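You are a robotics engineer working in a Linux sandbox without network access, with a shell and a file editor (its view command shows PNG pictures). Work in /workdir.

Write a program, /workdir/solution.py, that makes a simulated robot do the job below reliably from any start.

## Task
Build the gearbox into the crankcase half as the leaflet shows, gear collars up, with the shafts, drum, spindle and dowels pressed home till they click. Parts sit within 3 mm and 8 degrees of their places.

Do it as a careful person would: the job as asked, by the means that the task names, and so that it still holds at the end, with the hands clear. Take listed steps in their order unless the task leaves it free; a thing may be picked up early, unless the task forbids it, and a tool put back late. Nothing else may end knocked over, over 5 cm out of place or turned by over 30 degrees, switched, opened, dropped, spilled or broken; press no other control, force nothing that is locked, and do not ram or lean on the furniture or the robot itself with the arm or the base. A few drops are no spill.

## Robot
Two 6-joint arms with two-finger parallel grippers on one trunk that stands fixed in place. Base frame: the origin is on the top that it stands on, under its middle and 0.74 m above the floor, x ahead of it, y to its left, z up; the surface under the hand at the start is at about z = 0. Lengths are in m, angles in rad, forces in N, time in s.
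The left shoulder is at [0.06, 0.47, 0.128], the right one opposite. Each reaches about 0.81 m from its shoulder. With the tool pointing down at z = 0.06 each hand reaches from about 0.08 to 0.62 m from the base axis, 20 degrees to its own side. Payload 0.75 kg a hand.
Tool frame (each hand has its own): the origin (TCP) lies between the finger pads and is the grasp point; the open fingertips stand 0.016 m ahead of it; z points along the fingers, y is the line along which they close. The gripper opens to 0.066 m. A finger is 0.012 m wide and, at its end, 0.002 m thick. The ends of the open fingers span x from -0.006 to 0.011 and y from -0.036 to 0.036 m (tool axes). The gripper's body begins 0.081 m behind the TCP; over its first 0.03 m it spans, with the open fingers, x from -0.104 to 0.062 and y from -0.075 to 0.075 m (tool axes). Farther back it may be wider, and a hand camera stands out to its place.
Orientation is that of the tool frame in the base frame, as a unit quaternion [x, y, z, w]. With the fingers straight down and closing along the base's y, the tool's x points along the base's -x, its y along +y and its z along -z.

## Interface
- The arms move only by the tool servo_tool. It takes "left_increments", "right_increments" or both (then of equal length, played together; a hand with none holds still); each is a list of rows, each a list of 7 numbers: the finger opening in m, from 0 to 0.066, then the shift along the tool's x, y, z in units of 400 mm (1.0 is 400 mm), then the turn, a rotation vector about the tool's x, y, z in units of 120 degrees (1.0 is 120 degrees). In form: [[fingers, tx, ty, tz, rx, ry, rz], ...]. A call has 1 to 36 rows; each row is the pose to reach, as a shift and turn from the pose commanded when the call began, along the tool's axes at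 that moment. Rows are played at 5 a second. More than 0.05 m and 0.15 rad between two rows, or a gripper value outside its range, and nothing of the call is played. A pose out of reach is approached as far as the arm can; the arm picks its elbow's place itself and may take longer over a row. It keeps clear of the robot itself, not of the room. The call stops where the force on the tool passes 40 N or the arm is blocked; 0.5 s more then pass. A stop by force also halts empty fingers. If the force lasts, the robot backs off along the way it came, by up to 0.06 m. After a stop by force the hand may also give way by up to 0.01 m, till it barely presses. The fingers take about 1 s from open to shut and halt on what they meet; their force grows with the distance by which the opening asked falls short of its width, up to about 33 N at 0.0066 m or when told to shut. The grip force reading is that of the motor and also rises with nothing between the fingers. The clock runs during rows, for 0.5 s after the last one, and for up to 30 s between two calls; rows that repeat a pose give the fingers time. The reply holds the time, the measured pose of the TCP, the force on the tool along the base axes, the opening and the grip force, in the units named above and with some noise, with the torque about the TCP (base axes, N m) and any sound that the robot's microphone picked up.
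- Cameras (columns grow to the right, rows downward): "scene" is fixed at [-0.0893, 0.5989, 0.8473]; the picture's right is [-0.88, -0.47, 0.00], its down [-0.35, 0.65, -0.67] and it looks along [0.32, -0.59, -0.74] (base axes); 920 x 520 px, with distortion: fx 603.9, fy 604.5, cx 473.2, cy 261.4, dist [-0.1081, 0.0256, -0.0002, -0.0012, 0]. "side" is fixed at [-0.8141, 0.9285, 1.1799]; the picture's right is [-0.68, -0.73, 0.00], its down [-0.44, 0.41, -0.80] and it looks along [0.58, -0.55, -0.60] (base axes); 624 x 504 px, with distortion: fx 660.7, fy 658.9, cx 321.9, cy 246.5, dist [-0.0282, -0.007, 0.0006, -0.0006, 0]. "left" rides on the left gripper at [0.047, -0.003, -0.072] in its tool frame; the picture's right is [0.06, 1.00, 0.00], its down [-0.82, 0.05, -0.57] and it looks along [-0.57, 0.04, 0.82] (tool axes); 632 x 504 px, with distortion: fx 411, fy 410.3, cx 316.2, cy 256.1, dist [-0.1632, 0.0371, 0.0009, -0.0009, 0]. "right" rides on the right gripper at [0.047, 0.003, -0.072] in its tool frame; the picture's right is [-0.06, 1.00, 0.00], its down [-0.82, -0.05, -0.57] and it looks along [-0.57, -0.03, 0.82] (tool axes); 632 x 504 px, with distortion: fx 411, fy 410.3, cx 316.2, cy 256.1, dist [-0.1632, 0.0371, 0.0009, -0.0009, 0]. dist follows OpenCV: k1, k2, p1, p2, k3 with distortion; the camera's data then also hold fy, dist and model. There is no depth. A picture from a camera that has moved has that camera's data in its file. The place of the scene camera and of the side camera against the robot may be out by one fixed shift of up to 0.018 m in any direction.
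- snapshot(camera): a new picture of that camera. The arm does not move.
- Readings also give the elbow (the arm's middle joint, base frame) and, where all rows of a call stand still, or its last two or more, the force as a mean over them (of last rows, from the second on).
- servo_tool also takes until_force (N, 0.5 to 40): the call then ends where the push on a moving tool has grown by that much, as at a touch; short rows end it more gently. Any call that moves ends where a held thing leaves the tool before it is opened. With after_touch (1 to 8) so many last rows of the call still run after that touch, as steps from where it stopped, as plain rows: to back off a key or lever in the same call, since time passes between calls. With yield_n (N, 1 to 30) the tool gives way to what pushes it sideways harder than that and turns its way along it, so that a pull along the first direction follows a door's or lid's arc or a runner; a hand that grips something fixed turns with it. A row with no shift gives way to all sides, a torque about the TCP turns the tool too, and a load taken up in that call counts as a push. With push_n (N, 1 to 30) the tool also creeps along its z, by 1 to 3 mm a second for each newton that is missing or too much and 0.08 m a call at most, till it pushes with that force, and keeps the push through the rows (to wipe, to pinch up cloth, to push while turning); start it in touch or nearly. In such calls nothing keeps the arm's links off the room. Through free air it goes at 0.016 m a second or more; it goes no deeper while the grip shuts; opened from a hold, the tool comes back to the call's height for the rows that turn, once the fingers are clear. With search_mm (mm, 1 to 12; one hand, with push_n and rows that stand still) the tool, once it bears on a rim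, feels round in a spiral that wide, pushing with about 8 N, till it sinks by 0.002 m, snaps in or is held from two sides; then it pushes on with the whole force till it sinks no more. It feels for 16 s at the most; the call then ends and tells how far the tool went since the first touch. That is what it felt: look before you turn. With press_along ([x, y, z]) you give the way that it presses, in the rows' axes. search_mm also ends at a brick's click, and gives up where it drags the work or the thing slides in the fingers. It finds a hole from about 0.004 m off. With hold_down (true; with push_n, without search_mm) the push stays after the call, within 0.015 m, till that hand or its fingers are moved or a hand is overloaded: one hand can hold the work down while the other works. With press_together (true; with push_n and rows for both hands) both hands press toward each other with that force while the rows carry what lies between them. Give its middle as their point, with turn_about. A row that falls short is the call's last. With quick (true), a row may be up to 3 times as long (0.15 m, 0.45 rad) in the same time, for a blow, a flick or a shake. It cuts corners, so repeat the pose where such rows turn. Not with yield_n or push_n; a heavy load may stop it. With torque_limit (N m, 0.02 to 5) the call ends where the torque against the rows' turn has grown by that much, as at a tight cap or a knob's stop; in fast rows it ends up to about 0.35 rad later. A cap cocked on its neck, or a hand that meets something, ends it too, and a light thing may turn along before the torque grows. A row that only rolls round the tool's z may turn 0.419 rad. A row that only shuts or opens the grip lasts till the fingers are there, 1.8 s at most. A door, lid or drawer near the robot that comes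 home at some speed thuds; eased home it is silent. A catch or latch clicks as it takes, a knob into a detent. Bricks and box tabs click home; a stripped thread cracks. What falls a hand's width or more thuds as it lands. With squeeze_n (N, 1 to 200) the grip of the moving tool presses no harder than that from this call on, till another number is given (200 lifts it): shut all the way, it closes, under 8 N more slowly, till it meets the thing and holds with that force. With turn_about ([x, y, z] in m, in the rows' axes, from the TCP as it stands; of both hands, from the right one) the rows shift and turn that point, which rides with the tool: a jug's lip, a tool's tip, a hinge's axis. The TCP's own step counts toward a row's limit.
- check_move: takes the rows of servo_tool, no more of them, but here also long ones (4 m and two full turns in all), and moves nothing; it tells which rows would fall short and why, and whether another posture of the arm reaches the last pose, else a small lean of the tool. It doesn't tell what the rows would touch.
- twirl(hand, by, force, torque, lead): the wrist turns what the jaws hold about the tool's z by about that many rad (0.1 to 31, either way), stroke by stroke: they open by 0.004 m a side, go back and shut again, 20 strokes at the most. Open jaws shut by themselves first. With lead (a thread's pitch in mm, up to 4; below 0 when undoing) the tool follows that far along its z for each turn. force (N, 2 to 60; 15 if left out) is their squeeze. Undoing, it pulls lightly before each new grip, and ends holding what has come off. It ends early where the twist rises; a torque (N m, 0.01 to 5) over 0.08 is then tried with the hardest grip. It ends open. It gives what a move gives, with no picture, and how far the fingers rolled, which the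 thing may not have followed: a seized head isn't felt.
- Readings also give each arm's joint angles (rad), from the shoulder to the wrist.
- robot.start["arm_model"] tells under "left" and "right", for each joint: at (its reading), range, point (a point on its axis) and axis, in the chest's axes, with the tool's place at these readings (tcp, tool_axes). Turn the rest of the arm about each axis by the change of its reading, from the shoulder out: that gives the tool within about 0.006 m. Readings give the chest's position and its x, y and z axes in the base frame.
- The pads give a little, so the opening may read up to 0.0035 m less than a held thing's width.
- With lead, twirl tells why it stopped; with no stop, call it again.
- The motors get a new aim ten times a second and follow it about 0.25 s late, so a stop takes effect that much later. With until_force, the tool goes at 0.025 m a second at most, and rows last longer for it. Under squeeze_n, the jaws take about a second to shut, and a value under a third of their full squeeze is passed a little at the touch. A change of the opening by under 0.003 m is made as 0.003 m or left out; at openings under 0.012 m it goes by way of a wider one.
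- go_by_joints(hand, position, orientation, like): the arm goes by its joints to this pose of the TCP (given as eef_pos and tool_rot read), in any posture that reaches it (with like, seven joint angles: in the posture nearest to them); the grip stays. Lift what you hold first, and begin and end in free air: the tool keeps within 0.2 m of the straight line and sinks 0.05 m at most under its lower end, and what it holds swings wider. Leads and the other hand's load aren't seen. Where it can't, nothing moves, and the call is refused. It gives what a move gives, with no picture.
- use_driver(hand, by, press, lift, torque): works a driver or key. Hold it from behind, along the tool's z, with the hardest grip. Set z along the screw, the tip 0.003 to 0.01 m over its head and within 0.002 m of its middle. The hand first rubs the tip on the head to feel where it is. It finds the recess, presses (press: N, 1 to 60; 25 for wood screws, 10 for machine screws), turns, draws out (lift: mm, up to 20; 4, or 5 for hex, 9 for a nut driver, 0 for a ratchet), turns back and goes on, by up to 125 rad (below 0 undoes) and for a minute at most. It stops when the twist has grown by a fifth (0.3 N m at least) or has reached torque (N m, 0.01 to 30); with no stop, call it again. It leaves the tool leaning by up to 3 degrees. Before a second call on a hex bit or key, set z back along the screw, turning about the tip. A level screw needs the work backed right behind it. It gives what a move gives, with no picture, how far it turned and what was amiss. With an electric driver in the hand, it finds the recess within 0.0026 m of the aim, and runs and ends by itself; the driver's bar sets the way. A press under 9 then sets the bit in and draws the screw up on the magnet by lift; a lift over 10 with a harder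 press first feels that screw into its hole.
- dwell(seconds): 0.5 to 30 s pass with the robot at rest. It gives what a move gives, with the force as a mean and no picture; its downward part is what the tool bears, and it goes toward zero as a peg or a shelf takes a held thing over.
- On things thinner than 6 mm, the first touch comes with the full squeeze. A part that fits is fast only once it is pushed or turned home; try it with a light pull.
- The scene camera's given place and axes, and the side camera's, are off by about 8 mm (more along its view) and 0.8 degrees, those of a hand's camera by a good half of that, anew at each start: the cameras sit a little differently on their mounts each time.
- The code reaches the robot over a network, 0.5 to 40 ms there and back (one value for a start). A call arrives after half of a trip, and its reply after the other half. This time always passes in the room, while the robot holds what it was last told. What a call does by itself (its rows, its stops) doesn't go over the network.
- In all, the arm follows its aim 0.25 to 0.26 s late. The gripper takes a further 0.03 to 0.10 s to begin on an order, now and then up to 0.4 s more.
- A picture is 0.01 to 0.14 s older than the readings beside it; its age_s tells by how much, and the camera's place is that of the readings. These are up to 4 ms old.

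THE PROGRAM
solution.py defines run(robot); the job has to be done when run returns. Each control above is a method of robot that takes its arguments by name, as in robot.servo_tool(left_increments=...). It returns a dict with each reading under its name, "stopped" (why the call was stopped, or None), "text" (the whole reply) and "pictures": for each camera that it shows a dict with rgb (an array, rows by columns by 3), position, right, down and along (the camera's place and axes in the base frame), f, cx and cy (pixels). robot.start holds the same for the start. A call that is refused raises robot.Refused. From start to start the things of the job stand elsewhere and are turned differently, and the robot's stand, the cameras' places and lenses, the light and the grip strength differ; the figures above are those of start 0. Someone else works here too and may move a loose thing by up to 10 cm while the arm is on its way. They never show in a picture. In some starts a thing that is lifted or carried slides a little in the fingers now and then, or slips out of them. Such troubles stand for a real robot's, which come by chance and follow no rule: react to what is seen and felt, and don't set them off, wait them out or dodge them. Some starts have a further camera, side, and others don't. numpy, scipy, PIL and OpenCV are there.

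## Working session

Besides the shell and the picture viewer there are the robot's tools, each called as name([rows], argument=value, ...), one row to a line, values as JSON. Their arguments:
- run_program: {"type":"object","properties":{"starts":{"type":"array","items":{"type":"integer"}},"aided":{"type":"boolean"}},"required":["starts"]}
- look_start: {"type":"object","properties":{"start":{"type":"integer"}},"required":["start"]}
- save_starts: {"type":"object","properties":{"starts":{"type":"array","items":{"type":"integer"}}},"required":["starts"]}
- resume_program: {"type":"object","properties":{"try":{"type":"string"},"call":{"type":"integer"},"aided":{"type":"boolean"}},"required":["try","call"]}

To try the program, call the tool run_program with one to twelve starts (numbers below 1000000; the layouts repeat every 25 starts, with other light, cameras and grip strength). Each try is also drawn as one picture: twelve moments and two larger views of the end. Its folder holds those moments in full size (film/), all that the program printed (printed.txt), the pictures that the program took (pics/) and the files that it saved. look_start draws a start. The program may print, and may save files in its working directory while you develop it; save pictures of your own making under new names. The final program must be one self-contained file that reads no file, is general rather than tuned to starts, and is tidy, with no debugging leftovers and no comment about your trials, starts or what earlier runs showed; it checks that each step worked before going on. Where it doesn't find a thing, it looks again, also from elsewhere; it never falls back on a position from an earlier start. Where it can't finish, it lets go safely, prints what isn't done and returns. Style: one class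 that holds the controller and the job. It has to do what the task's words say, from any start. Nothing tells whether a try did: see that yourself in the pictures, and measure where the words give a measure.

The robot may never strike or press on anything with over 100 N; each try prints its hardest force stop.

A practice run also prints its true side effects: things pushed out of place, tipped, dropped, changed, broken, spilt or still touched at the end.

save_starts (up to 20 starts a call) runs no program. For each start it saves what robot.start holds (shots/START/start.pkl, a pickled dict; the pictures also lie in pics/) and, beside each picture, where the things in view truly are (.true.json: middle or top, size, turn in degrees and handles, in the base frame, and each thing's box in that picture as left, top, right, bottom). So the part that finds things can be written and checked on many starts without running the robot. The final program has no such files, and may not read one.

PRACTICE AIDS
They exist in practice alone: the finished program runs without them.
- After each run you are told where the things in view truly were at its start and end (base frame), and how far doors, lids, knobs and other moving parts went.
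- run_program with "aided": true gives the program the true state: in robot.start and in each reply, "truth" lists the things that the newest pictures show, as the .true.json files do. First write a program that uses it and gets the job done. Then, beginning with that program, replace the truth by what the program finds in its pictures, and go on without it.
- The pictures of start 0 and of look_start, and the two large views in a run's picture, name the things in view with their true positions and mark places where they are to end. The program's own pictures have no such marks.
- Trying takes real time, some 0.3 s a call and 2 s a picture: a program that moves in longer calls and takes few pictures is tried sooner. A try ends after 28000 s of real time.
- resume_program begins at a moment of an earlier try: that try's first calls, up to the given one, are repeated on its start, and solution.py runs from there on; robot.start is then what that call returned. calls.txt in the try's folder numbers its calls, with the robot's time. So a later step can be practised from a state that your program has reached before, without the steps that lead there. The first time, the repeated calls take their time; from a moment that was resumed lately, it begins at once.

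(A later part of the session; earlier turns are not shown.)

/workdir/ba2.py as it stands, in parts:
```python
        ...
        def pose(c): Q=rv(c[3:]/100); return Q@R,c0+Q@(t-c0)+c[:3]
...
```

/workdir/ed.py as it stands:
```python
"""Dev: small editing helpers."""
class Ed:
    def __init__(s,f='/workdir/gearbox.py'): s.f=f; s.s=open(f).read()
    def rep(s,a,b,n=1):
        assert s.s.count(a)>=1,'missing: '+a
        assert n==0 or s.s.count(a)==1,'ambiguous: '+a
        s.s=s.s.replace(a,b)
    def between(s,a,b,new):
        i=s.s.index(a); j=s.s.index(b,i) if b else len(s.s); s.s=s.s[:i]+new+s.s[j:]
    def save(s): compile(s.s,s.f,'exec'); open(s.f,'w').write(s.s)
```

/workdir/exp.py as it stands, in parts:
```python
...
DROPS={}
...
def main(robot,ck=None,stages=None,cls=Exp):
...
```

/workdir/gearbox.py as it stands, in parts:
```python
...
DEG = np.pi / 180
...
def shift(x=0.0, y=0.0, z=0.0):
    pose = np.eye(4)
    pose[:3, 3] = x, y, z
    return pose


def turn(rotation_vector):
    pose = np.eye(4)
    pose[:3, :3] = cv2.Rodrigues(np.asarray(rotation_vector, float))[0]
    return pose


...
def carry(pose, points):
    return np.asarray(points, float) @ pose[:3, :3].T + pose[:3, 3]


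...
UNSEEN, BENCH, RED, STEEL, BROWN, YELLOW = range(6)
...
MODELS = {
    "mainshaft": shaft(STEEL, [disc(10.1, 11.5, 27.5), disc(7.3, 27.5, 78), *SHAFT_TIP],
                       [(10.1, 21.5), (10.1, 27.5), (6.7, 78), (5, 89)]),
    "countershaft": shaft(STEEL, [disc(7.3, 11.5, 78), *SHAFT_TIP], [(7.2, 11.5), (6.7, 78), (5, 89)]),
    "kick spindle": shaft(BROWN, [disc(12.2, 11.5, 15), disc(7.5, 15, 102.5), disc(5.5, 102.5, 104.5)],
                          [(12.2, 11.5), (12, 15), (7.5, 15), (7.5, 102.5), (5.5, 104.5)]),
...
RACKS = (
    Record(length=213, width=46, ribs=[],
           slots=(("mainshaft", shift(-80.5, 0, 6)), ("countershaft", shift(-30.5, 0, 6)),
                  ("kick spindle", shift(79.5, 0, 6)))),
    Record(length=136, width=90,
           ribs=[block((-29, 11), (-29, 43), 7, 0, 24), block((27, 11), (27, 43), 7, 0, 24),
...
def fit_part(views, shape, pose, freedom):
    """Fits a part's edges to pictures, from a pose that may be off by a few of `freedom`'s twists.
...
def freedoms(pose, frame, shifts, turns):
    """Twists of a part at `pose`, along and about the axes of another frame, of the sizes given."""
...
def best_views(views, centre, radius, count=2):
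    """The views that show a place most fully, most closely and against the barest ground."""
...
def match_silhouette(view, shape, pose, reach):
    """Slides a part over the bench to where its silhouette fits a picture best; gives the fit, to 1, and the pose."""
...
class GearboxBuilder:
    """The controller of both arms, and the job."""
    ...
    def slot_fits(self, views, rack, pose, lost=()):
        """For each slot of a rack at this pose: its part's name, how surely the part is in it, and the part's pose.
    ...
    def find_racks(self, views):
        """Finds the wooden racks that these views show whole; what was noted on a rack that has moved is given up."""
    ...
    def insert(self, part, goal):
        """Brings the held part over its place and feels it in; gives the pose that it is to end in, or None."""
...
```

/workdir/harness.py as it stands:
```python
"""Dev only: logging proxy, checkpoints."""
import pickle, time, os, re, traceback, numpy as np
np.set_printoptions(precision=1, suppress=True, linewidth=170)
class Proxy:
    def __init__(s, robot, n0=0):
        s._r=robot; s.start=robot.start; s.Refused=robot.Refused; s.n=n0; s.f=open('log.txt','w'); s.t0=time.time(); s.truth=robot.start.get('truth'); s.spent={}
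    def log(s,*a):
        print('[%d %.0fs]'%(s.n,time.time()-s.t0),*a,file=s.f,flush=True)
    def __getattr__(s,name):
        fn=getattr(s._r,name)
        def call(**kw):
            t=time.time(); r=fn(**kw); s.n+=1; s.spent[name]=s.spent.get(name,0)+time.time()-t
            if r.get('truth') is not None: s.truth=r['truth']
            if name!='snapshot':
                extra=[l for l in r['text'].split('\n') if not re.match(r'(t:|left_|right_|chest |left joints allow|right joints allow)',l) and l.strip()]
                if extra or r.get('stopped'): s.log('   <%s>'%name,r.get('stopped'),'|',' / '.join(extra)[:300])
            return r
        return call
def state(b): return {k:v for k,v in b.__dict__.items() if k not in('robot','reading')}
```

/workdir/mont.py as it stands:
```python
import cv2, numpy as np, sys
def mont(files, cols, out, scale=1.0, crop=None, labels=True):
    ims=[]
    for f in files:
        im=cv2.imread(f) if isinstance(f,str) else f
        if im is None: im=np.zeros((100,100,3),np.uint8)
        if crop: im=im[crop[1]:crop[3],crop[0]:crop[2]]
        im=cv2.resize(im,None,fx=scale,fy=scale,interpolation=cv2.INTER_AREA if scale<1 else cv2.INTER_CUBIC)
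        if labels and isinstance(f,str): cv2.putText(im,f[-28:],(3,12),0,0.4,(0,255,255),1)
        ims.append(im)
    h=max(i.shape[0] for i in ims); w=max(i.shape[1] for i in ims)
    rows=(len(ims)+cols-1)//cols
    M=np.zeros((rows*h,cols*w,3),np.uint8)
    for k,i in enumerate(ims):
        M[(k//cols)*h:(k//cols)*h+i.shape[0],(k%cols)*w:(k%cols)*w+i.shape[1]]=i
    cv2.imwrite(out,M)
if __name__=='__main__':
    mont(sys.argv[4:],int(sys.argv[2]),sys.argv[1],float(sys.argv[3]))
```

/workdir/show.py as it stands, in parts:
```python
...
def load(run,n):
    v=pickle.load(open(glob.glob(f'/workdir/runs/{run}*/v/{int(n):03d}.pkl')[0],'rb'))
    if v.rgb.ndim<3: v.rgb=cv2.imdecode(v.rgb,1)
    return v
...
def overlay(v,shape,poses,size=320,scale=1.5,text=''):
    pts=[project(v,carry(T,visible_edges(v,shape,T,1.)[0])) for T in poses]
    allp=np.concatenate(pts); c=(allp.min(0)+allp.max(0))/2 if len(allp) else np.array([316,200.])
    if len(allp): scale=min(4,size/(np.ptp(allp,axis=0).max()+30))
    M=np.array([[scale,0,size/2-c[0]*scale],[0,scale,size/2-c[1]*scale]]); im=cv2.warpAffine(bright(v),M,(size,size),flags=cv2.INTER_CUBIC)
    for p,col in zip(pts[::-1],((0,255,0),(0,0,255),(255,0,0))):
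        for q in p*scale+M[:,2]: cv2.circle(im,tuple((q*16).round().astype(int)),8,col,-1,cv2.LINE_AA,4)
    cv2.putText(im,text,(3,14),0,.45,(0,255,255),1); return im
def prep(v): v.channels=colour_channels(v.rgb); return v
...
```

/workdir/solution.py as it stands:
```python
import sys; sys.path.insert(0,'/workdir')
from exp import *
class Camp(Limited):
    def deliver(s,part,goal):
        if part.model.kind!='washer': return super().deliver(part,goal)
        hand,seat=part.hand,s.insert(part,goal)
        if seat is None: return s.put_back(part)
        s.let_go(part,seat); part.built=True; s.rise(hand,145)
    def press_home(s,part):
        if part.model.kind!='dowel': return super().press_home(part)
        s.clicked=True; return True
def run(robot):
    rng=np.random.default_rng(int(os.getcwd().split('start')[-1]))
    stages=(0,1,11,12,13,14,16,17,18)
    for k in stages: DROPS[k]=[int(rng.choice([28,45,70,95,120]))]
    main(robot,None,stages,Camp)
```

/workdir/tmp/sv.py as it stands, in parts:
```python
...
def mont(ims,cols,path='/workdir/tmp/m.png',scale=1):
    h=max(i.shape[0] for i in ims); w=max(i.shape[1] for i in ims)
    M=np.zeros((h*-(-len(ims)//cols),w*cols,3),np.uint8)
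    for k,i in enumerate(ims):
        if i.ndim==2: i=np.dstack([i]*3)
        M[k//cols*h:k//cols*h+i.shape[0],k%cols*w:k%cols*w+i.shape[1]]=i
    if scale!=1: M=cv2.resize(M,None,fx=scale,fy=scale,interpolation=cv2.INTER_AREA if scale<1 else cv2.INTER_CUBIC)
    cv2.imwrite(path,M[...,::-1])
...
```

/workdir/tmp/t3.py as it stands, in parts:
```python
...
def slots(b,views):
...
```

View /workdir/tmp/m.png

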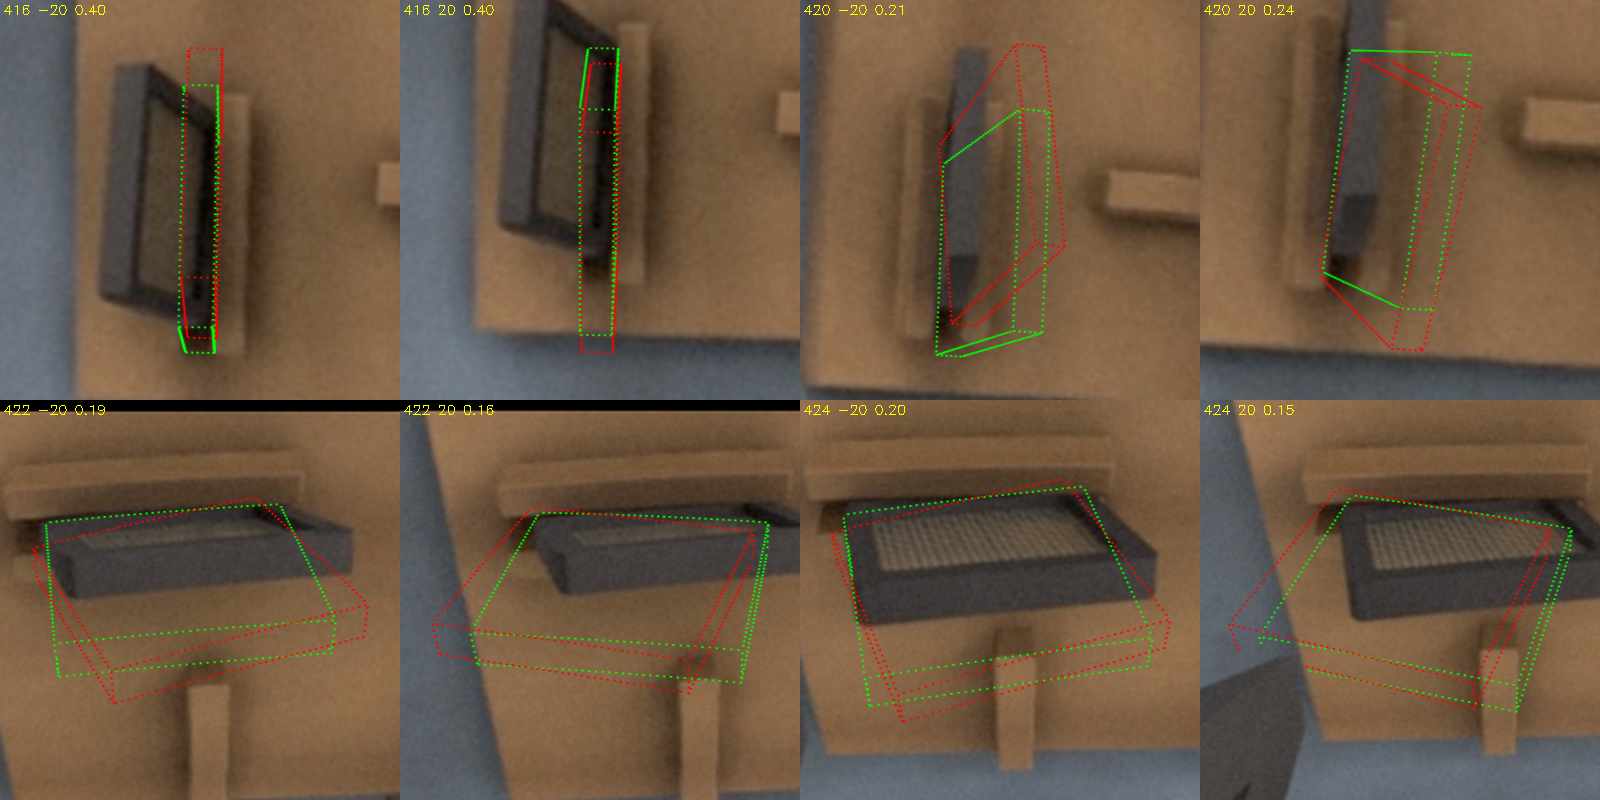

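```bash
cd /workdir && cat > tmp/e77.py <<'EOF'
from ed import Ed
e=Ed()
e.rep('''            rolled = [seat @ shift(z=6) @ turn(Y * roll * DEG) for roll in (-20, 20)]
''','''            wedged = [seat @ shift(z=6) @ turn(X * tilt * DEG) for tilt in (-18, 0, 18)]
''')
e.rep('''[(start, (4, 0.5, 2), (1, 6, 1)) for start in rolled]}''','''[(start, (3, 1, 2), (4, 6, 1)) for start in wedged]}''')
e.rep('''            if shape.kind == "shaft":
                leans, slant = leans[leans > 15 * DEG], turn(np.cross(Z, axis))
''','''            leans = leans[leans > 15 * DEG] if shape.kind == "shaft" else leans
            slant = turn(np.cross(Z, axis)) if shape.kind in ("shaft", "strainer") else slant
''')
e.rep('''(29, -5, 5, 36, square + np.pi / 2)][:1 + int(axis[2] > 0.99)]}''','''(29, -5, 5, 36, square + np.pi / 2)]}''')
e.rep('''                best = max(fits, key=lambda fit: fit.found - 0.1 * (fit.pose[2, 2] < -0.7) if shape.kind == "gear"
                           else fit.score)
''','''                merits = {"gear": lambda fit: fit.found - 0.1 * (fit.pose[2, 2] < -0.7),
                          "strainer": lambda fit: fit.found + 0.05 * fit.pose[2, 2]}
                best = max(fits, key=merits.get(shape.kind, lambda fit: fit.score))
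''')
e.save()
EOF
python -m tmp.e77 && awk 'length>120' gearbox.py; python -m tmp.t76
```

```text
064_start16 434 [ 356.9 -399.4   17. ] [0. 0. 1.] score 1.42 15 3.3s cost 6.6 right (165, 20) 36 [334.   19.7  27. ] 0s
064_start16 436 [ 355.7 -404.4   17. ] [0. 0. 1.] score 1.48 9 1.9s cost 6.5 right (166, 20) 36 [334.   19.7  27. ] 0s
064_start16 464 [ 355.6 -404.4   17. ] [0. 0. 1.] score 1.63 10 2.2s cost 6.5 right (166, 20) 36 [334.   19.7  27. ] 0s
064_start20 416 [ 412.7 -314.4   33.6] [-0.1 -1.   0. ] score 1.11 7 1.7s cost 10.2 right (83, -35) 5 [ 200. -260.    0.] 2s
064_start20 420 [ 424.2 -324.7   38.1] [-0.2 -0.   1. ] score 1.10 3 1.0s cost 5.2 right (-3, 31) 36 [283.9 -28.6  27. ] 0s
064_start20 564 [116.5 101.5  17. ] [0. 0. 1.] score 1.49 4 1.8s cost 8.3 left (150, 40) 5 [283.9 -28.6  27. ] 0s
064_start20 566 not found 5 2.4s
064_start17 626 [ 324.3 -429.4   12. ] [0. 0. 1.] score 1.33 6 1.3s cost 3.6 right (60, 20) 10 [276.2  71.6  45. ] 7s
064_start17 628 [ 324.3 -429.2   12. ] [0. 0. 1.] score 1.08 3 0.9s cost 3.6 right (60, 20) 10 [276.2  71.6  45. ] 6s
064_start17 630 [ 324.3 -429.7   12. ] [0. 0. 1.] score 1.05 12 2.0s cost 3.6 right (60, 20) 10 [276.2  71.6  45. ] 7s
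064_start19 338 not found 9 3.1s
064_start19 344 [535.7 153.7  16. ] [ 0.6 -0.8 -0.3] score 1.12 11 2.9s cost 12.3 left (-48, 30) 15 [201.8  32.   12.2] 8s
064_start19 346 [535.4 153.4  18.6] [ 0.6 -0.8 -0.3] score 1.11 12 3.2s cost 10.6 left (-48, 30) 15 [201.8  32.   12.2] 9s
064_start16 134 [507.7 418.4  12.4] [ 0.4  0.9 -0.1] score 1.00 19 5.6s cost 12.6 left (-116, 31) 15 [376.8  -2.7  28.5] 5s
064_start16 150 [506.7 413.7  13.6] [ 0.4  0.9 -0.2] score 1.16 7 2.2s cost 14.3 left (-132, 41) 15 [376.8  -2.7  28.5] 4s
064_start16 168 [505.6 415.3  18.7] [ 0.4  0.9 -0.3] score 1.19 13 2.9s cost 13.1 left (62, -11) 15 [156.8  56.1  10.1] 17s
```

View /workdir/tmp/m.png

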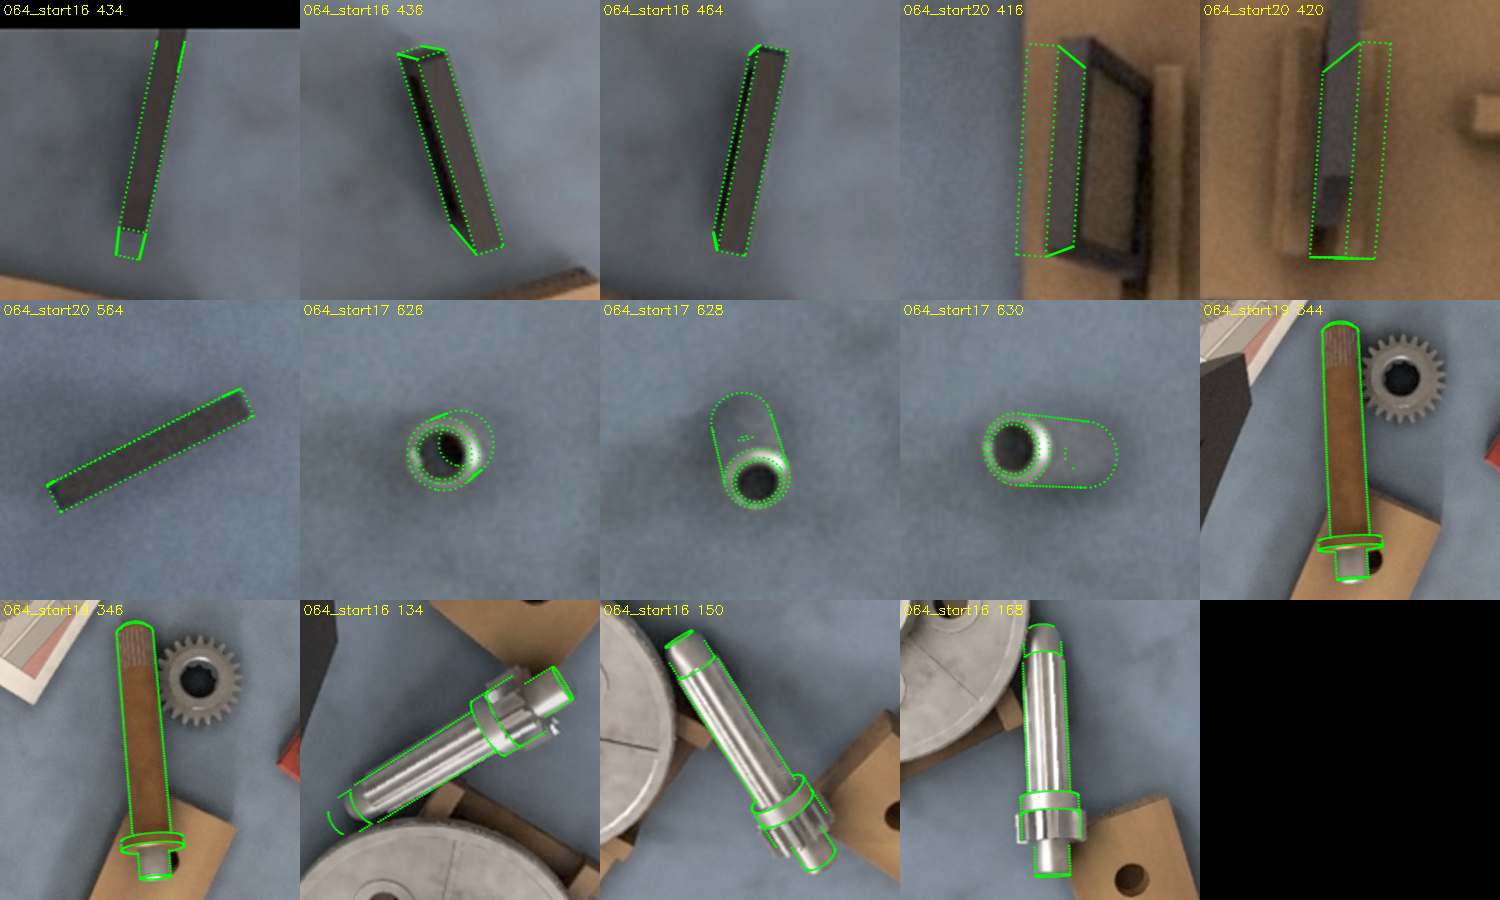

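```bash
cd /workdir && cat > tmp/t78.py <<'EOF'
from show import *
np.set_printoptions(precision=2, suppress=True)
ims=[]
run,k='064_start20',16
_, n0, st = pickle.load(open(f'runs/{run}/ck{k:02d}.pkl', 'rb'))
b = GearboxBuilder.__new__(GearboxBuilder); b.__dict__.update(st)
shape=MODELS['oil strainer']; seat=b.racks[1].pose@RACKS[1].slots[2][1]
print(seat[:3,3],seat[:3,0])
for n in (416,420,422,424):
    v=prep(load(run,n)); res=[]
    for tilt,roll in product((-20,0,20),(-10,10)):
        start=seat @ shift(z=6) @ turn(X * tilt * DEG)@turn(Y*roll*DEG)
        p,f=fit_part([v],shape,start,freedoms(start,start,(3,1,2),(4,5,1)))
        res.append((f+match_silhouette(v,shape,p,1)[0],f,start,p))
        print(n,tilt,roll,'%.2f %.2f'%(f,match_silhouette(v,shape,p,1)[0]),carry(p,shape.middle),p[:3,2])
    _,f,start,p=max(res,key=first)
    ims.append(overlay(v,shape,[start,p],400,text=f'{n} %.2f'%f))
mont(ims,4,'tmp/m.png')
EOF
python -m tmp.t78
```

```text
[ 427.96 -322.65   16.  ] [-0.07 -1.    0.  ]
416 -20 -10 0.40 -0.01 [ 432.93 -323.22   38.86] [0.26 0.05 0.96]
416 -20 10 0.53 0.03 [ 430.74 -321.07   39.39] [ 0.1  -0.05  0.99]
416 0 -10 0.45 0.12 [ 427.68 -319.59   38.67] [0.02 0.19 0.98]
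416 0 10 0.58 0.02 [ 430.64 -324.1    38.51] [ 0.09 -0.14  0.99]
416 20 -10 0.72 0.16 [ 422.11 -316.96   37.88] [-0.31  0.18  0.93]
416 20 10 0.67 0.16 [ 422.02 -316.69   38.87] [-0.3   0.12  0.94]
420 -20 -10 0.21 0.01 [ 432.31 -325.02   37.19] [ 0.31 -0.01  0.95]
420 -20 10 0.22 -0.01 [ 432.   -329.01   36.93] [ 0.29 -0.14  0.95]
420 0 -10 0.38 0.14 [ 424.77 -316.73   37.73] [-0.19  0.12  0.98]
420 0 10 0.46 0.09 [ 424.21 -324.89   38.01] [-0.2  -0.1   0.98]
420 20 -10 0.64 0.40 [ 422.37 -316.82   37.18] [-0.32  0.27  0.91]
420 20 10 0.45 0.33 [ 421.5  -323.72   37.82] [-0.36 -0.13  0.92]
422 -20 -10 0.26 0.08 [ 434.89 -329.95   39.77] [0.38 0.18 0.91]
422 -20 10 0.18 0.02 [ 432.94 -326.05   37.34] [ 0.32 -0.14  0.94]
422 0 -10 0.36 0.17 [ 424.53 -317.99   37.32] [-0.19  0.12  0.98]
422 0 10 0.20 0.08 [ 427.84 -324.65   38.24] [-0.   -0.17  0.99]
422 20 -10 0.67 0.44 [ 422.37 -317.46   36.27] [-0.32  0.21  0.92]
422 20 10 0.46 0.31 [ 421.26 -325.2    37.46] [-0.35 -0.08  0.93]
424 -20 -10 0.29 0.01 [ 434.33 -329.69   39.6 ] [ 0.38 -0.02  0.92]
424 -20 10 0.21 0.04 [ 435.12 -328.48   39.94] [ 0.39 -0.15  0.91]
424 0 -10 0.39 0.16 [ 424.69 -317.42   34.99] [-0.07  0.16  0.98]
424 0 10 0.18 0.04 [ 427.46 -332.48   38.59] [-0.02 -0.2   0.98]
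424 20 -10 0.67 0.42 [ 422.31 -317.     37.03] [-0.32  0.21  0.92]
424 20 10 0.35 0.33 [ 421.38 -318.05   37.47] [-0.37  0.01  0.93]
```

View /workdir/tmp/m.png

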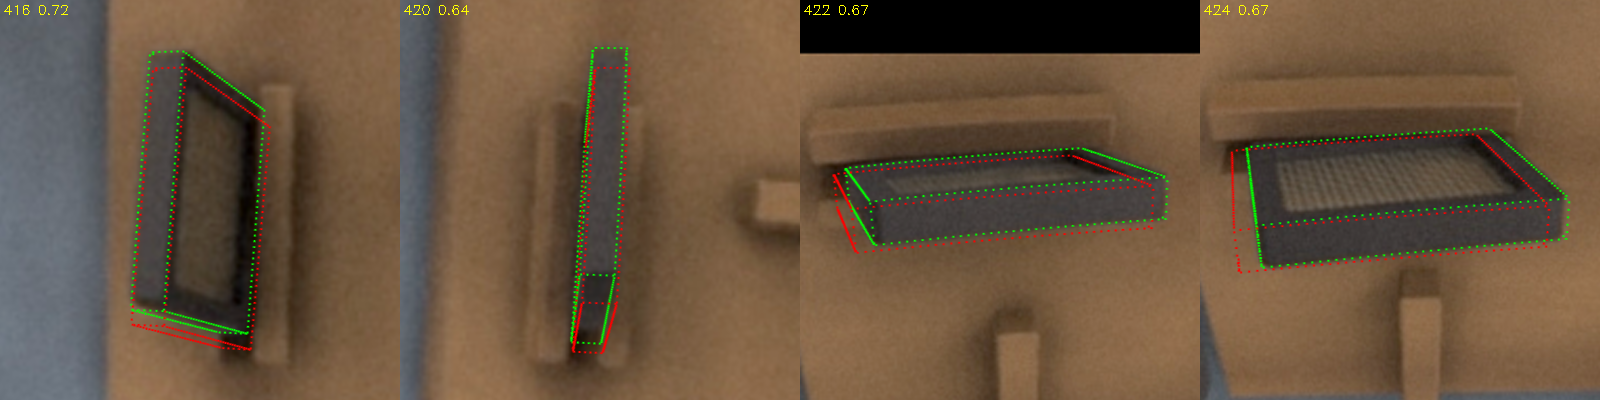

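```bash
cd /workdir && cat > tmp/e78.py <<'EOF'
from ed import Ed
e=Ed()
e.between('''            wedged = [seat''','''            fit = max(match_silhouette(view, shape, place, 1)''','''            wedged = [seat @ shift(z=6) @ turn(np.array([tilt, roll, 0]) * DEG)
                      for tilt, roll in product((-20, 0, 20), (-10, 10))]
            askew = {"shaft": [(seat, (1.5, 1.5, 0), (6, 6, 0))],
                     "strainer": [(start, (3, 1, 2), (4, 5, 1)) for start in wedged]}
            enough = max(found + 0.1, 0.4)
            for start, shifts, turns in askew.get(shape.kind, ()) if name in lost else ():
                other, share = fit_part(best, shape, start, freedoms(start, start, shifts, turns))
                place, found = (other, share) if share > max(found, enough) else (place, found)
''')
e.save()
EOF
python -m tmp.e78 && awk 'length>120' gearbox.py; python -m tmp.t76 | head -8; grep -n "checkpoint 16\|checkpoint 17\|checkpoint 13\|checkpoint 1$" runs/064_start{16,17,19,20}/log.txt
cat > tmp/res1.py <<'EOF'
import sys; sys.path.insert(0,'/workdir')
from exp import *
def run(robot):
    st=int(os.getcwd().split('start')[-1].split('_')[0])
    k,h={20:(16,45),16:(16,70),17:(17,45),19:(13,45)}[st]
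    DROPS[k]=[h]
    main(robot,f'064_start{st}/ck{k:02d}.pkl',(k,),Limited)
EOF
cp tmp/res1.py solution.py; ls runs | tail -8
```

```text
064_start16 434 [ 356.9 -399.4   17. ] [0. 0. 1.] score 1.42 15 3.4s cost 6.6 right (165, 20) 36 [334.   19.7  27. ] 0s
064_start16 436 [ 355.7 -404.4   17. ] [0. 0. 1.] score 1.48 9 2.2s cost 6.5 right (166, 20) 36 [334.   19.7  27. ] 0s
064_start16 464 [ 355.6 -404.4   17. ] [0. 0. 1.] score 1.63 10 2.3s cost 6.5 right (166, 20) 36 [334.   19.7  27. ] 0s
064_start20 416 [ 412.7 -314.4   33.6] [-0.1 -1.   0. ] score 1.11 7 1.8s cost 10.2 right (83, -35) 5 [ 200. -260.    0.] 1s
064_start20 420 [ 422.4 -315.4   37.3] [-0.3  0.2  0.9] score 1.56 3 1.0s cost 4.7 right (-9, 31) 36 [283.9 -28.6  27. ] 1s
064_start20 564 [116.5 101.5  17. ] [0. 0. 1.] score 1.49 4 2.0s cost 8.3 left (150, 40) 5 [283.9 -28.6  27. ] 0s
064_start20 566 not found 5 2.3s
064_start17 626 [ 324.3 -429.4   12. ] [0. 0. 1.] score 1.33 6 1.3s cost 3.6 right (60, 20) 10 [276.2  71.6  45. ] 7s
runs/064_start16/log.txt:37:[112 191s] == checkpoint 1
runs/064_start16/log.txt:159:[281 609s] == checkpoint 13
runs/064_start16/log.txt:241:[415 776s] == checkpoint 16
runs/064_start16/log.txt:288:[468 865s] == checkpoint 17
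runs/064_start17/log.txt:36:[116 189s] == checkpoint 1
runs/064_start17/log.txt:155:[301 499s] == checkpoint 13
runs/064_start17/log.txt:296:[556 829s] == checkpoint 16
runs/064_start17/log.txt:328:[604 866s] == checkpoint 17
runs/064_start19/log.txt:36:[114 196s] == checkpoint 1
runs/064_start19/log.txt:166:[318 521s] == checkpoint 13
runs/064_start19/log.txt:244:[421 724s] == checkpoint 16
runs/064_start19/log.txt:304:[487 831s] == checkpoint 17
runs/064_start20/log.txt:37:[111 195s] == checkpoint 1
runs/064_start20/log.txt:159:[284 538s] == checkpoint 13
runs/064_start20/log.txt:236:[396 758s] == checkpoint 16
runs/064_start20/log.txt:362:[592 973s] == checkpoint 17
062_start287
063_start287
064_start16
064_start17
064_start18
064_start19
064_start20
064_start21
```

```bash
cd /workdir && cat > tmp/e79.py <<'EOF'
from ed import Ed
e=Ed()
e.between('''    def slot_fits(''','''    def find_racks(''','''    def slot_fits(self, views, rack, pose, lost=()):
        """For each way in which a part can sit in a rack at this pose: its name, how surely it does, and its pose.

        A part that has fallen and is lost may sit askew in its slot.
        """
        for name, slot in rack.slots:
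            shape, seat = MODELS[name], pose @ slot
            best, ways = best_views(views, carry(seat, shape.middle), 35), [(seat, (1.5, 1.5, 0), (0, 0, 0))]
            if name in lost and shape.kind == "shaft":
                ways += [(seat, (1.5, 1.5, 0), (6, 6, 0))]
            elif name in lost and shape.kind == "strainer":
                ways += [(seat @ shift(z=6) @ turn(np.array([tilt, roll, 0]) * DEG), (3, 1, 2), (4, 5, 1))
                         for tilt, roll in product((-20, 0, 20), (-10, 10))]
            for start, shifts, turns in ways:
                place, found = fit_part(best, shape, start, freedoms(start, start, shifts, turns))
                found -= 0.12 * any(turns)
                fit = 0.4 if shape.colour == BROWN else max(match_silhouette(view, shape, place, 1)[0] for view in best)
                yield name, (0.5 + found + fit) * (found > 0.28 and fit > 0.05), place

''')
e.save()
EOF
python -m tmp.e79 && awk 'length>120' gearbox.py; python -m tmp.t76 | head -8; python -m tmp.t62
```

```text
064_start16 434 [ 356.9 -399.4   17. ] [0. 0. 1.] score 1.42 15 3.2s cost 6.6 right (165, 20) 36 [334.   19.7  27. ] 0s
064_start16 436 [ 365.4 -345.4   37.8] [-0.4  0.   0.9] score 0.90 4 1.1s cost 8.0 right (166, 8) 36 [334.   19.7  27. ] 0s
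064_start16 464 [ 355.6 -404.4   17. ] [0. 0. 1.] score 1.63 10 2.3s cost 6.5 right (166, 20) 36 [334.   19.7  27. ] 0s
064_start20 416 [ 422.  -317.1   38.2] [-0.3  0.2  0.9] score 1.28 1 0.8s cost 4.7 right (-8, 29) 36 [283.9 -28.6  27. ] 1s
064_start20 420 [ 422.4 -315.4   37.3] [-0.3  0.2  0.9] score 1.44 3 1.0s cost 4.7 right (-9, 31) 36 [283.9 -28.6  27. ] 1s
064_start20 564 [116.5 101.5  17. ] [0. 0. 1.] score 1.49 4 1.7s cost 8.3 left (150, 40) 5 [283.9 -28.6  27. ] 0s
064_start20 566 not found 5 2.2s
064_start17 626 [ 324.3 -429.4   12. ] [0. 0. 1.] score 1.33 6 1.1s cost 3.6 right (60, 20) 10 [276.2  71.6  45. ] 6s
Looking for the countershaft again.
None
2.6958916187286377
[[  0.    1.   -0.2 440.3]
 [ -1.   -0.   -0.2 198.6]
 [ -0.2   0.2   1.    6. ]
 [  0.    0.    0.    1. ]] 1.4438310705209307
4.893241390785204 left (-101, 30) [432.  192.4  59.3] [ 333.7 -137.3   28.4] 1.8220293521881104
[[-0.75, 0.18, 0.63, -2.26], [0.14, 0.98, -0.12, 0.59], [-0.64, -0.0, -0.77, 54.23], [0.0, 0.0, 0.0, 1.0]]
0.9587087684672542 [-8.3 -9.9 55.8] [-1.3  1.3  0.5]
```

```bash
cd /workdir && cat > tmp/e80.py <<'EOF'
from ed import Ed
e=Ed()
e.rep('found -= 0.12 * any(turns)','found -= 0.16 * any(turns)')
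e.rep('''        loose = [part for part in self.parts
                 if not part.built and (part.pose is None or part.pose[2, 2] < 0.7 or part.pose[2, 3] < 3)]
''','''        loose = [part for part in self.parts if not part.built
                 and (part.name in lost or part.pose is None or part.pose[2, 2] < 0.7 or part.pose[2, 3] < 3)]
''')
e.save()
EOF
python -m tmp.e80 && awk 'length>120' gearbox.py; python -m tmp.t76 | head -8; python -m tmp.t62 | sed -n 4,8p
```

```text
064_start16 434 [ 356.9 -399.4   17. ] [0. 0. 1.] score 1.42 15 3.4s cost 6.6 right (165, 20) 36 [334.   19.7  27. ] 0s
064_start16 436 [ 355.7 -404.4   17. ] [0. 0. 1.] score 1.48 9 2.1s cost 6.5 right (166, 20) 36 [334.   19.7  27. ] 0s
064_start16 464 [ 355.6 -404.4   17. ] [0. 0. 1.] score 1.63 10 2.2s cost 6.5 right (166, 20) 36 [334.   19.7  27. ] 0s
064_start20 416 [ 422.  -317.1   38.2] [-0.3  0.2  0.9] score 1.24 7 1.7s cost 4.7 right (-8, 29) 36 [283.9 -28.6  27. ] 1s
064_start20 420 [ 422.4 -315.4   37.3] [-0.3  0.2  0.9] score 1.40 5 1.6s cost 4.7 right (-9, 31) 36 [283.9 -28.6  27. ] 1s
064_start20 564 [116.5 101.5  17. ] [0. 0. 1.] score 1.49 4 1.8s cost 8.3 left (150, 40) 5 [283.9 -28.6  27. ] 0s
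064_start20 566 not found 5 2.2s
064_start17 626 [ 324.3 -429.4   12. ] [0. 0. 1.] score 1.33 6 1.1s cost 3.6 right (60, 20) 10 [276.2  71.6  45. ] 7s
[[  0.    1.   -0.2 440.3]
 [ -1.   -0.   -0.2 198.6]
 [ -0.2   0.2   1.    6. ]
 [  0.    0.    0.    1. ]] 1.4038310705209307
4.893241390785204 left (-101, 30) [432.  192.4  59.3] [ 333.7 -137.3   28.4] 1.6316635608673096
```

resume_program(try="064_start20", call=396, aided=true)

```text
start 20: the program ran to its end; ended at 1021 s after 83 calls; force stops 0; side effects: none; picture: runs/065_start20/film.png
truly, at the start (base frame, m): largest countershaft gear middle [0.156, -0.114, 0.008], turned -149.0 degrees; large countershaft gear middle [0.318, -0.349, 0.008], turned -127.0 degrees; small countershaft gear middle [0.237, -0.441, 0.008], turned 114.0 degrees; smallest countershaft gear middle [0.585, -0.304, 0.007], turned 36.0 degrees; small mainshaft gear middle [0.488, -0.062, 0.008], turned 8.0 degrees; medium mainshaft gear middle [0.199, 0.164, 0.008], turned 98.0 degrees; large mainshaft gear middle [0.312, 0.149, 0.007], turned 85.0 degrees; kick pinion middle [0.142, 0.3, 0.005], turned -11.0 degrees; shift fork middle [0.248, 0.246, 0.008], turned 76.0 degrees; shift fork middle [0.178, 0.014, 0.008], turned -116.0 degrees; thrust washer middle [0.476, -0.26, 0.025], turned -94.0 degrees; thrust washer middle [0.472, -0.316, 0.025], turned -94.0 degrees; oil strainer middle [0.425, -0.32, 0.033], turned -94.0 degrees; mainshaft middle [0.427, 0.299, 0.051], turned -90.0 degrees; countershaft middle [0.427, 0.249, 0.051], turned -90.0 degrees; shift drum middle [0.485, 0.115, 0.015], turned -140.0 degrees
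truly, at the end (base frame, m): largest countershaft gear middle [0.156, -0.114, 0.008], turned -149.0 degrees; large countershaft gear middle [0.318, -0.349, 0.008], turned -127.0 degrees; small countershaft gear middle [0.237, -0.441, 0.008], turned 114.0 degrees; smallest countershaft gear middle [0.585, -0.304, 0.007], turned 36.0 degrees; small mainshaft gear middle [0.488, -0.062, 0.008], turned 8.0 degrees; medium mainshaft gear middle [0.199, 0.164, 0.008], turned 98.0 degrees; large mainshaft gear middle [0.312, 0.149, 0.007], turned 85.0 degrees; kick pinion middle [0.142, 0.3, 0.005], turned -11.0 degrees; shift fork middle [0.248, 0.246, 0.008], turned 76.0 degrees; shift fork middle [0.178, 0.014, 0.008], turned -116.0 degrees; thrust washer middle [0.325, -0.05, 0.057], turned -2.0 degrees; thrust washer middle [0.376, -0.092, 0.028], turned 45.0 degrees; oil strainer middle [0.282, -0.028, 0.044], turned 91.0 degrees; mainshaft middle [0.325, -0.05, 0.073], turned 122.0 degrees; countershaft middle [0.325, -0.09, 0.073], turned 173.0 degrees; shift drum middle [0.388, -0.07, 0.068], turned -88.0 degrees

Looking for the oil strainer again.
Looking for the oil strainer again.
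```

```bash
cd /workdir && cut -c1-200 runs/065_start20/log.txt | grep -v "lean \|close_in"
```

```text
[396 0s] == checkpoint 16
[396 0s] plan oil strainer [ 427.1 -322.5   33. ] axis [0. 0. 1.] cost 6.2 right (-4, 20) risk 0 to [283.9 -28.6  27. ] 0s
[398 4s]    rest moved [-0.4  0.9 -1.3] rot [-0.   0.  -0.1] tilt 0.0 found 0.49 truth-fit [-1.7  1.6  1.3] tilt 0 yaw -94 
[400 5s]    rest moved [ 0.   0.2 -0.2] rot [0. 0. 0.] tilt 0.0 found 0.63 truth-fit [-1.8  1.5  1.5] tilt 0 yaw -94 
[401 6s]    fingers 48 -> 46.7 tool moved [-0.1  0.1 -0.2]
[405 8s]    fingers 0 -> 34.8 tool moved [ 0.1  0.  -0.3]
[407 10s]    held moved [ 0.8 -0.6 -0.1] rot [ 0.3  0.1 -0. ] tilt 0.5 found 0.79 truth-fit [-1.9  1.5  1.7] tilt 0 yaw -94 w 34.8
[408 11s] FORCED DROP (45, 0)
[409 12s]    fingers 49 -> 48.8 tool moved [1.3 1.  0.6]
[410 13s]    fingers 0 -> 0.0 tool moved [-0.9 -0.9 -0.3]
[410 13s] SLIPPED oil strainer width 0.0 at [ 427.8 -321.1  102.6]
[411 13s] FORGET oil strainer
[413 16s] look_down 430.0 -322.0 250 right missing ['oil strainer']
[413 16s]    TRUTH [(array([ 398., -319.,   14.]), 141)]
[413 19s] plan oil strainer [ 405.8 -320.5   18.8] axis [-0.8  0.1 -0.6] cost 15.8 right (176, 35) risk 0 to [ 200. -260.    0.] 1s
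[416 26s]    rest moved [1.6 2.  1.1] rot [-4.4  3.6 -1.5] tilt 127.1 found 0.71 truth-fit [-10.    0.9  -5.1] tilt 141 yaw -95 
[418 27s]    rest moved [-0.8 -0.2 -1.8] rot [ 0.6 -1.2 -0.2] tilt 125.9 found 0.47 truth-fit [-9.   0.9 -3.6] tilt 141 yaw -95 
[419 28s]    fingers 48 -> 46.9 tool moved [-0.4 -0.2 -1.4]
[423 30s]    fingers 0 -> 0.0 tool moved [ 0.5  0.4 -0.1]
[424 31s]    fingers 48 -> 47.6 tool moved [ 0.7  0.1 -0.6]
[425 32s] FORGET oil strainer
[427 35s] look_down 406.0 -320.0 250 right missing ['oil strainer']
[427 35s]    TRUTH [(array([ 392., -321.,   12.]), 124)]
[427 40s] plan oil strainer [ 394.2 -321.    11.8] axis [ 0.8 -0.2  0.5] cost 24.6 right (-14, 10) risk 0 to [ 200. -260.    0.] 1s
[429 44s]    rest moved [-0.7 -0.9 -0.2] rot [-0.5  2.  -0.6] tilt 58.7 found 0.78 truth-fit [-1.8  0.9  0.9] tilt 124 yaw -101 
[431 45s]    rest moved [ 0.   0.1 -0.2] rot [ 0.2 -2.2  0.2] tilt 56.5 found 0.87 truth-fit [-1.5  0.7  0.6] tilt 124 yaw -101 
[432 46s]    fingers 48 -> 49.6 tool moved [ 0.4 -0.5 -0.6]
[437 48s]    fingers 0 -> 34.8 tool moved [-0.1  0.2 -0.2]
[439 50s]    held moved [ 0.7 -0.2 -0.8] rot [-0.1 -0.7  0.4] tilt 58.5 found 0.88 truth-fit [-1.8  1.3  0.5] tilt 123 yaw -102 w 34.8
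[441 56s]    held moved [-0.4  0.6 -0.1] rot [-0.1 -0.3  0.1] tilt 0.2 found 0.72 truth-fit [-2.7  0.5  0.6] tilt 179 yaw 39 w 34.8
[446 59s]    TAP 1 to [-0.5  0.7 -0.7] q2 2.47
[446 59s]    lower 0 to 16.5 got 16.3
[448 61s]    fingers 43 -> 42.8 tool moved [ 0.1  0.1 -0.1]
[450 62s] plan oil strainer [ 200. -260.   17.] axis [0. 0. 1.] cost 7.1 right (-50, 20) risk 0 to [283.9 -28.6  27. ] 0s
[453 67s]    rest moved [-3.   1.2 -0.4] rot [0.2 0.  0.7] tilt 0.0 found 0.82 truth-fit [-1.  -0.2  0.4] tilt 180 yaw 39 
[455 68s]    rest moved [ 0.3 -0.   0. ] rot [-0.   0.  -0.1] tilt 0.0 found 0.84 truth-fit [-1.3 -0.2  0.4] tilt 180 yaw 39 
[456 68s]    fingers 48 -> 49.8 tool moved [-0.1 -0.1 -0.1]
[460 71s]    fingers 0 -> 34.8 tool moved [-0.1 -0.4 -0.4]
[462 73s]    held moved [-0.4 -0.3 -0. ] rot [0.3 0.4 0.1] tilt 0.5 found 0.91 truth-fit [-1.4 -0.2  0.2] tilt 180 yaw 39 w 34.8
[464 76s]    held moved [ 0.   0.1 -1.6] rot [-0.2 -0.2 -0.2] tilt 0.1 found 0.83 truth-fit [-2.2  1.2  1. ] tilt 180 yaw 90 w 34.8
[466 77s]    held moved [-0.1 -0.   0.1] rot [ 0.  -0.   0.1] tilt 0.2 found 0.81 truth-fit [-2.1  1.   0.3] tilt 180 yaw 90 w 34.8
[466 78s]    drift [-0.5 -0.3 -0.2] 0.55
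[470 81s]    TAP 1 to [-0.2  0.7 -0.5] q2 1.45
[474 85s]    lower 2 to 26.7 got 26.8
[476 86s]    fingers 43 -> 42.8 tool moved [-0.4 -0.  -0.1]
[478 89s]    drift [ 0.   0.1 -0.8] 0.48
[478 89s]    seat moved [-0.1  0.   1. ] rot [0.1 2.4 0.8] tilt 2.4 found 0.36 truth-fit [-2.6  0.5 -3.2] tilt 180 yaw 91 drop 0.1 -> up 0.2
[479 90s] STAGE 16 oil strainer done
```

resume_program(try="064_start17", call=604, aided=true)

```text
start 17: the program ran to its end; ended at 1431 s after 175 calls; force stops 0; side effects: none; picture: runs/066_start17/film.png
truly, at the start (base frame, m): largest countershaft gear middle [0.192, -0.151, 0.008], turned 62.0 degrees; large countershaft gear middle [0.303, -0.343, 0.008], turned -33.0 degrees; small countershaft gear middle [0.077, -0.299, 0.008], turned 132.0 degrees; smallest countershaft gear middle [0.412, -0.43, 0.007], turned 156.0 degrees; small mainshaft gear middle [0.271, 0.283, 0.008], turned 156.0 degrees; medium mainshaft gear middle [0.353, 0.305, 0.008], turned -92.0 degrees; large mainshaft gear middle [0.552, 0.256, 0.007], turned -84.0 degrees; kick pinion middle [0.136, -0.015, 0.005], turned 101.0 degrees; shift fork middle [0.15, 0.327, 0.008], turned 59.0 degrees; shift fork middle [0.119, 0.21, 0.008], turned 97.0 degrees; thrust washer middle [0.471, -0.246, 0.025], turned -88.0 degrees; thrust washer middle [0.473, -0.302, 0.025], turned -88.0 degrees; oil strainer middle [0.427, -0.311, 0.033], turned -88.0 degrees; mainshaft middle [0.485, 0.351, 0.051], turned -98.0 degrees; countershaft middle [0.478, 0.301, 0.051], turned -98.0 degrees; shift drum middle [0.3, 0.212, 0.015], turned 17.0 degrees
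truly, at the end (base frame, m): largest countershaft gear middle [0.192, -0.151, 0.008], turned 62.0 degrees; large countershaft gear middle [0.303, -0.343, 0.008], turned -33.0 degrees; small countershaft gear middle [0.077, -0.299, 0.008], turned 132.0 degrees; smallest countershaft gear middle [0.412, -0.43, 0.007], turned 156.0 degrees; small mainshaft gear middle [0.271, 0.283, 0.008], turned 156.0 degrees; medium mainshaft gear middle [0.353, 0.305, 0.008], turned -92.0 degrees; large mainshaft gear middle [0.552, 0.256, 0.007], turned -84.0 degrees; kick pinion middle [0.136, -0.015, 0.005], turned 101.0 degrees; shift fork middle [0.15, 0.327, 0.008], turned 59.0 degrees; shift fork middle [0.119, 0.21, 0.008], turned 97.0 degrees; thrust washer middle [0.325, 0.0, 0.057], turned -19.0 degrees; thrust washer middle [0.325, -0.04, 0.041], turned 9.0 degrees; oil strainer middle [0.282, 0.022, 0.044], turned -90.0 degrees; mainshaft middle [0.325, 0.0, 0.073], turned -55.0 degrees; countershaft middle [0.325, -0.04, 0.073], turned 177.0 degrees; shift drum middle [0.388, -0.02, 0.068], turned 58.0 degrees

Looking for the case dowel again.
```

```bash
cd /workdir && cut -c1-200 runs/066_start17/log.txt | grep -v "lean \|close_in\|fingers\|TAP\|drift"
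```

```text
[604 0s] == checkpoint 17
[604 5s] plan case dowel [ 302.8 -413.     4.9] axis [-0.9  0.5  0. ] cost 9.0 right (150, 50) risk 0 to [276.2  71.6  45. ] 5s
[607 11s]    rest moved [ 0.7 -0.4 -0. ] rot [-0.1 -0.  -0.1] tilt 90.0 found 0.46  
[609 12s]    rest moved [-0.  -0.2  0.3] rot [ 0.1 -0.   0.1] tilt 90.0 found 0.59  
[618 17s]    held moved [ 0.   0.2 -0.1] rot [ 0.  -0.2 -0. ] tilt 90.8 found 0.62  w 8.5
[619 18s] FORCED DROP (45, 0)
[621 19s] SLIPPED case dowel width 0.0 at [ 314.5 -420.3   63.1]
[622 20s] FORGET case dowel
[624 22s] look_down 304.0 -414.0 250 right missing ['case dowel']
[624 23s]    TRUTH []
[624 30s] plan case dowel [ 314.  -432.     4.9] axis [ 1.  0. -0.] cost 11.3 right (1, -15) risk 0 to [ 188.  -300.1    4.9] 6s
[626 34s]    rest moved [-0.1  1.  -0.2] rot [ 0. -0. -0.] tilt 90.0 found 0.55  
[628 35s]    rest moved [ 0.6 -0.3 -0.2] rot [-0.   0.   0.1] tilt 90.0 found 0.62  
[636 40s]    held moved [ 0.2 -0.3 -0.9] rot [ 0.1 -1.6 -0.1] tilt 88.9 found 0.40  w 8.5
[638 42s]    held moved [-0.  -0.  -0.1] rot [ 0.  -0.1 -0. ] tilt 89.5 found 0.58  w 8.5
[643 46s]    lower 0 to 4.4 got 4.3
[647 53s] plan case dowel [ 200.  -300.     4.9] axis [ 1.  0. -0.] cost 8.9 right (-179, 45) risk 0 to [276.2  71.6  45. ] 5s
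[650 56s]    rest moved [ 0.1 -0.4 -0.3] rot [-0.4 -0.  -0.4] tilt 90.0 found 0.62  
[652 58s]    rest moved [-0.3 -0.1  0.1] rot [0.1 0.  0.1] tilt 90.0 found 0.57  
[664 64s]    held moved [0.2 0.2 0.1] rot [0. 0. 0.] tilt 90.6 found 0.63  w 8.5
[666 68s]    held moved [ 0.1 -0.   0.4] rot [-0.1  0.7 -0. ] tilt 0.6 found 0.60  w 8.5
[668 70s]    held moved [0.1 0.2 0.2] rot [0.1 0.6 0. ] tilt 0.4 found 0.65  w 8.5
[674 75s]    lower 0 to 49.6 got 48.9
[678 78s]    seat moved [ 0.2 -0.1  0.2] rot [0.2 0.1 0.2] tilt 0.3 found 0.50  drop 4.0 -> up 0.2
[710 125s] plan case dowel [276.2  71.6  57. ] axis [ 0.  0. -1.] cost 15.1 left (51, -60) risk 0 to [200.  128.    4.9] 22s
[713 135s]    rest moved [-0.1 -0.2  0.2] rot [ 0. -0. -0.] tilt 180.0 found 0.54  
[715 136s]    rest moved [0.2 0.1 0.2] rot [ 0.  0. -0.] tilt 180.0 found 0.54  
[723 141s]    held moved [ 0.5 -0.4  0.4] rot [0.1 0.2 0. ] tilt 179.4 found 0.68  w 8.1
[725 145s]    held moved [ 0.3 -1.9  1.1] rot [ 0.  -0.5  0. ] tilt 89.9 found 0.56  w 8.1
[732 150s]    lower 2 to 4.4 got 5.8
[736 158s] plan case dowel [200.  140.    4.9] axis [0. 1. 0.] cost 7.1 left (-90, 30) risk 0 to [276.2  71.6  45. ] 5s
[739 163s]    rest moved [-1.7  0.9 -0.1] rot [-0.  0. -0.] tilt 90.0 found 0.64  
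[741 164s]    rest moved [0.1 0.1 0.3] rot [0.1 0.  0.2] tilt 90.0 found 0.65  
[749 168s]    held moved [-0.6 -0.3 -0.1] rot [ 0.1 -0.1  0. ] tilt 89.9 found 0.73  w 8.1
[751 172s]    held moved [-0.1  0.1  0.2] rot [-0.1  0.5 -0.1] tilt 0.3 found 0.70  w 8.1
[753 173s]    held moved [ 0.1 -0.   0. ] rot [ 0.  -0.   0.1] tilt 0.5 found 0.69  w 8.1
[762 180s]    lower 0 to 46.4 got 46.9
[766 183s]    seat moved [-0.2 -0.1  0.9] rot [-0.  -0.2  0.1] tilt 0.2 found 0.50  drop 2.5 -> up 0.9
[776 191s]    <servo_tool> None | heard: snap
[779 193s] STAGE 17 case dowel done
```

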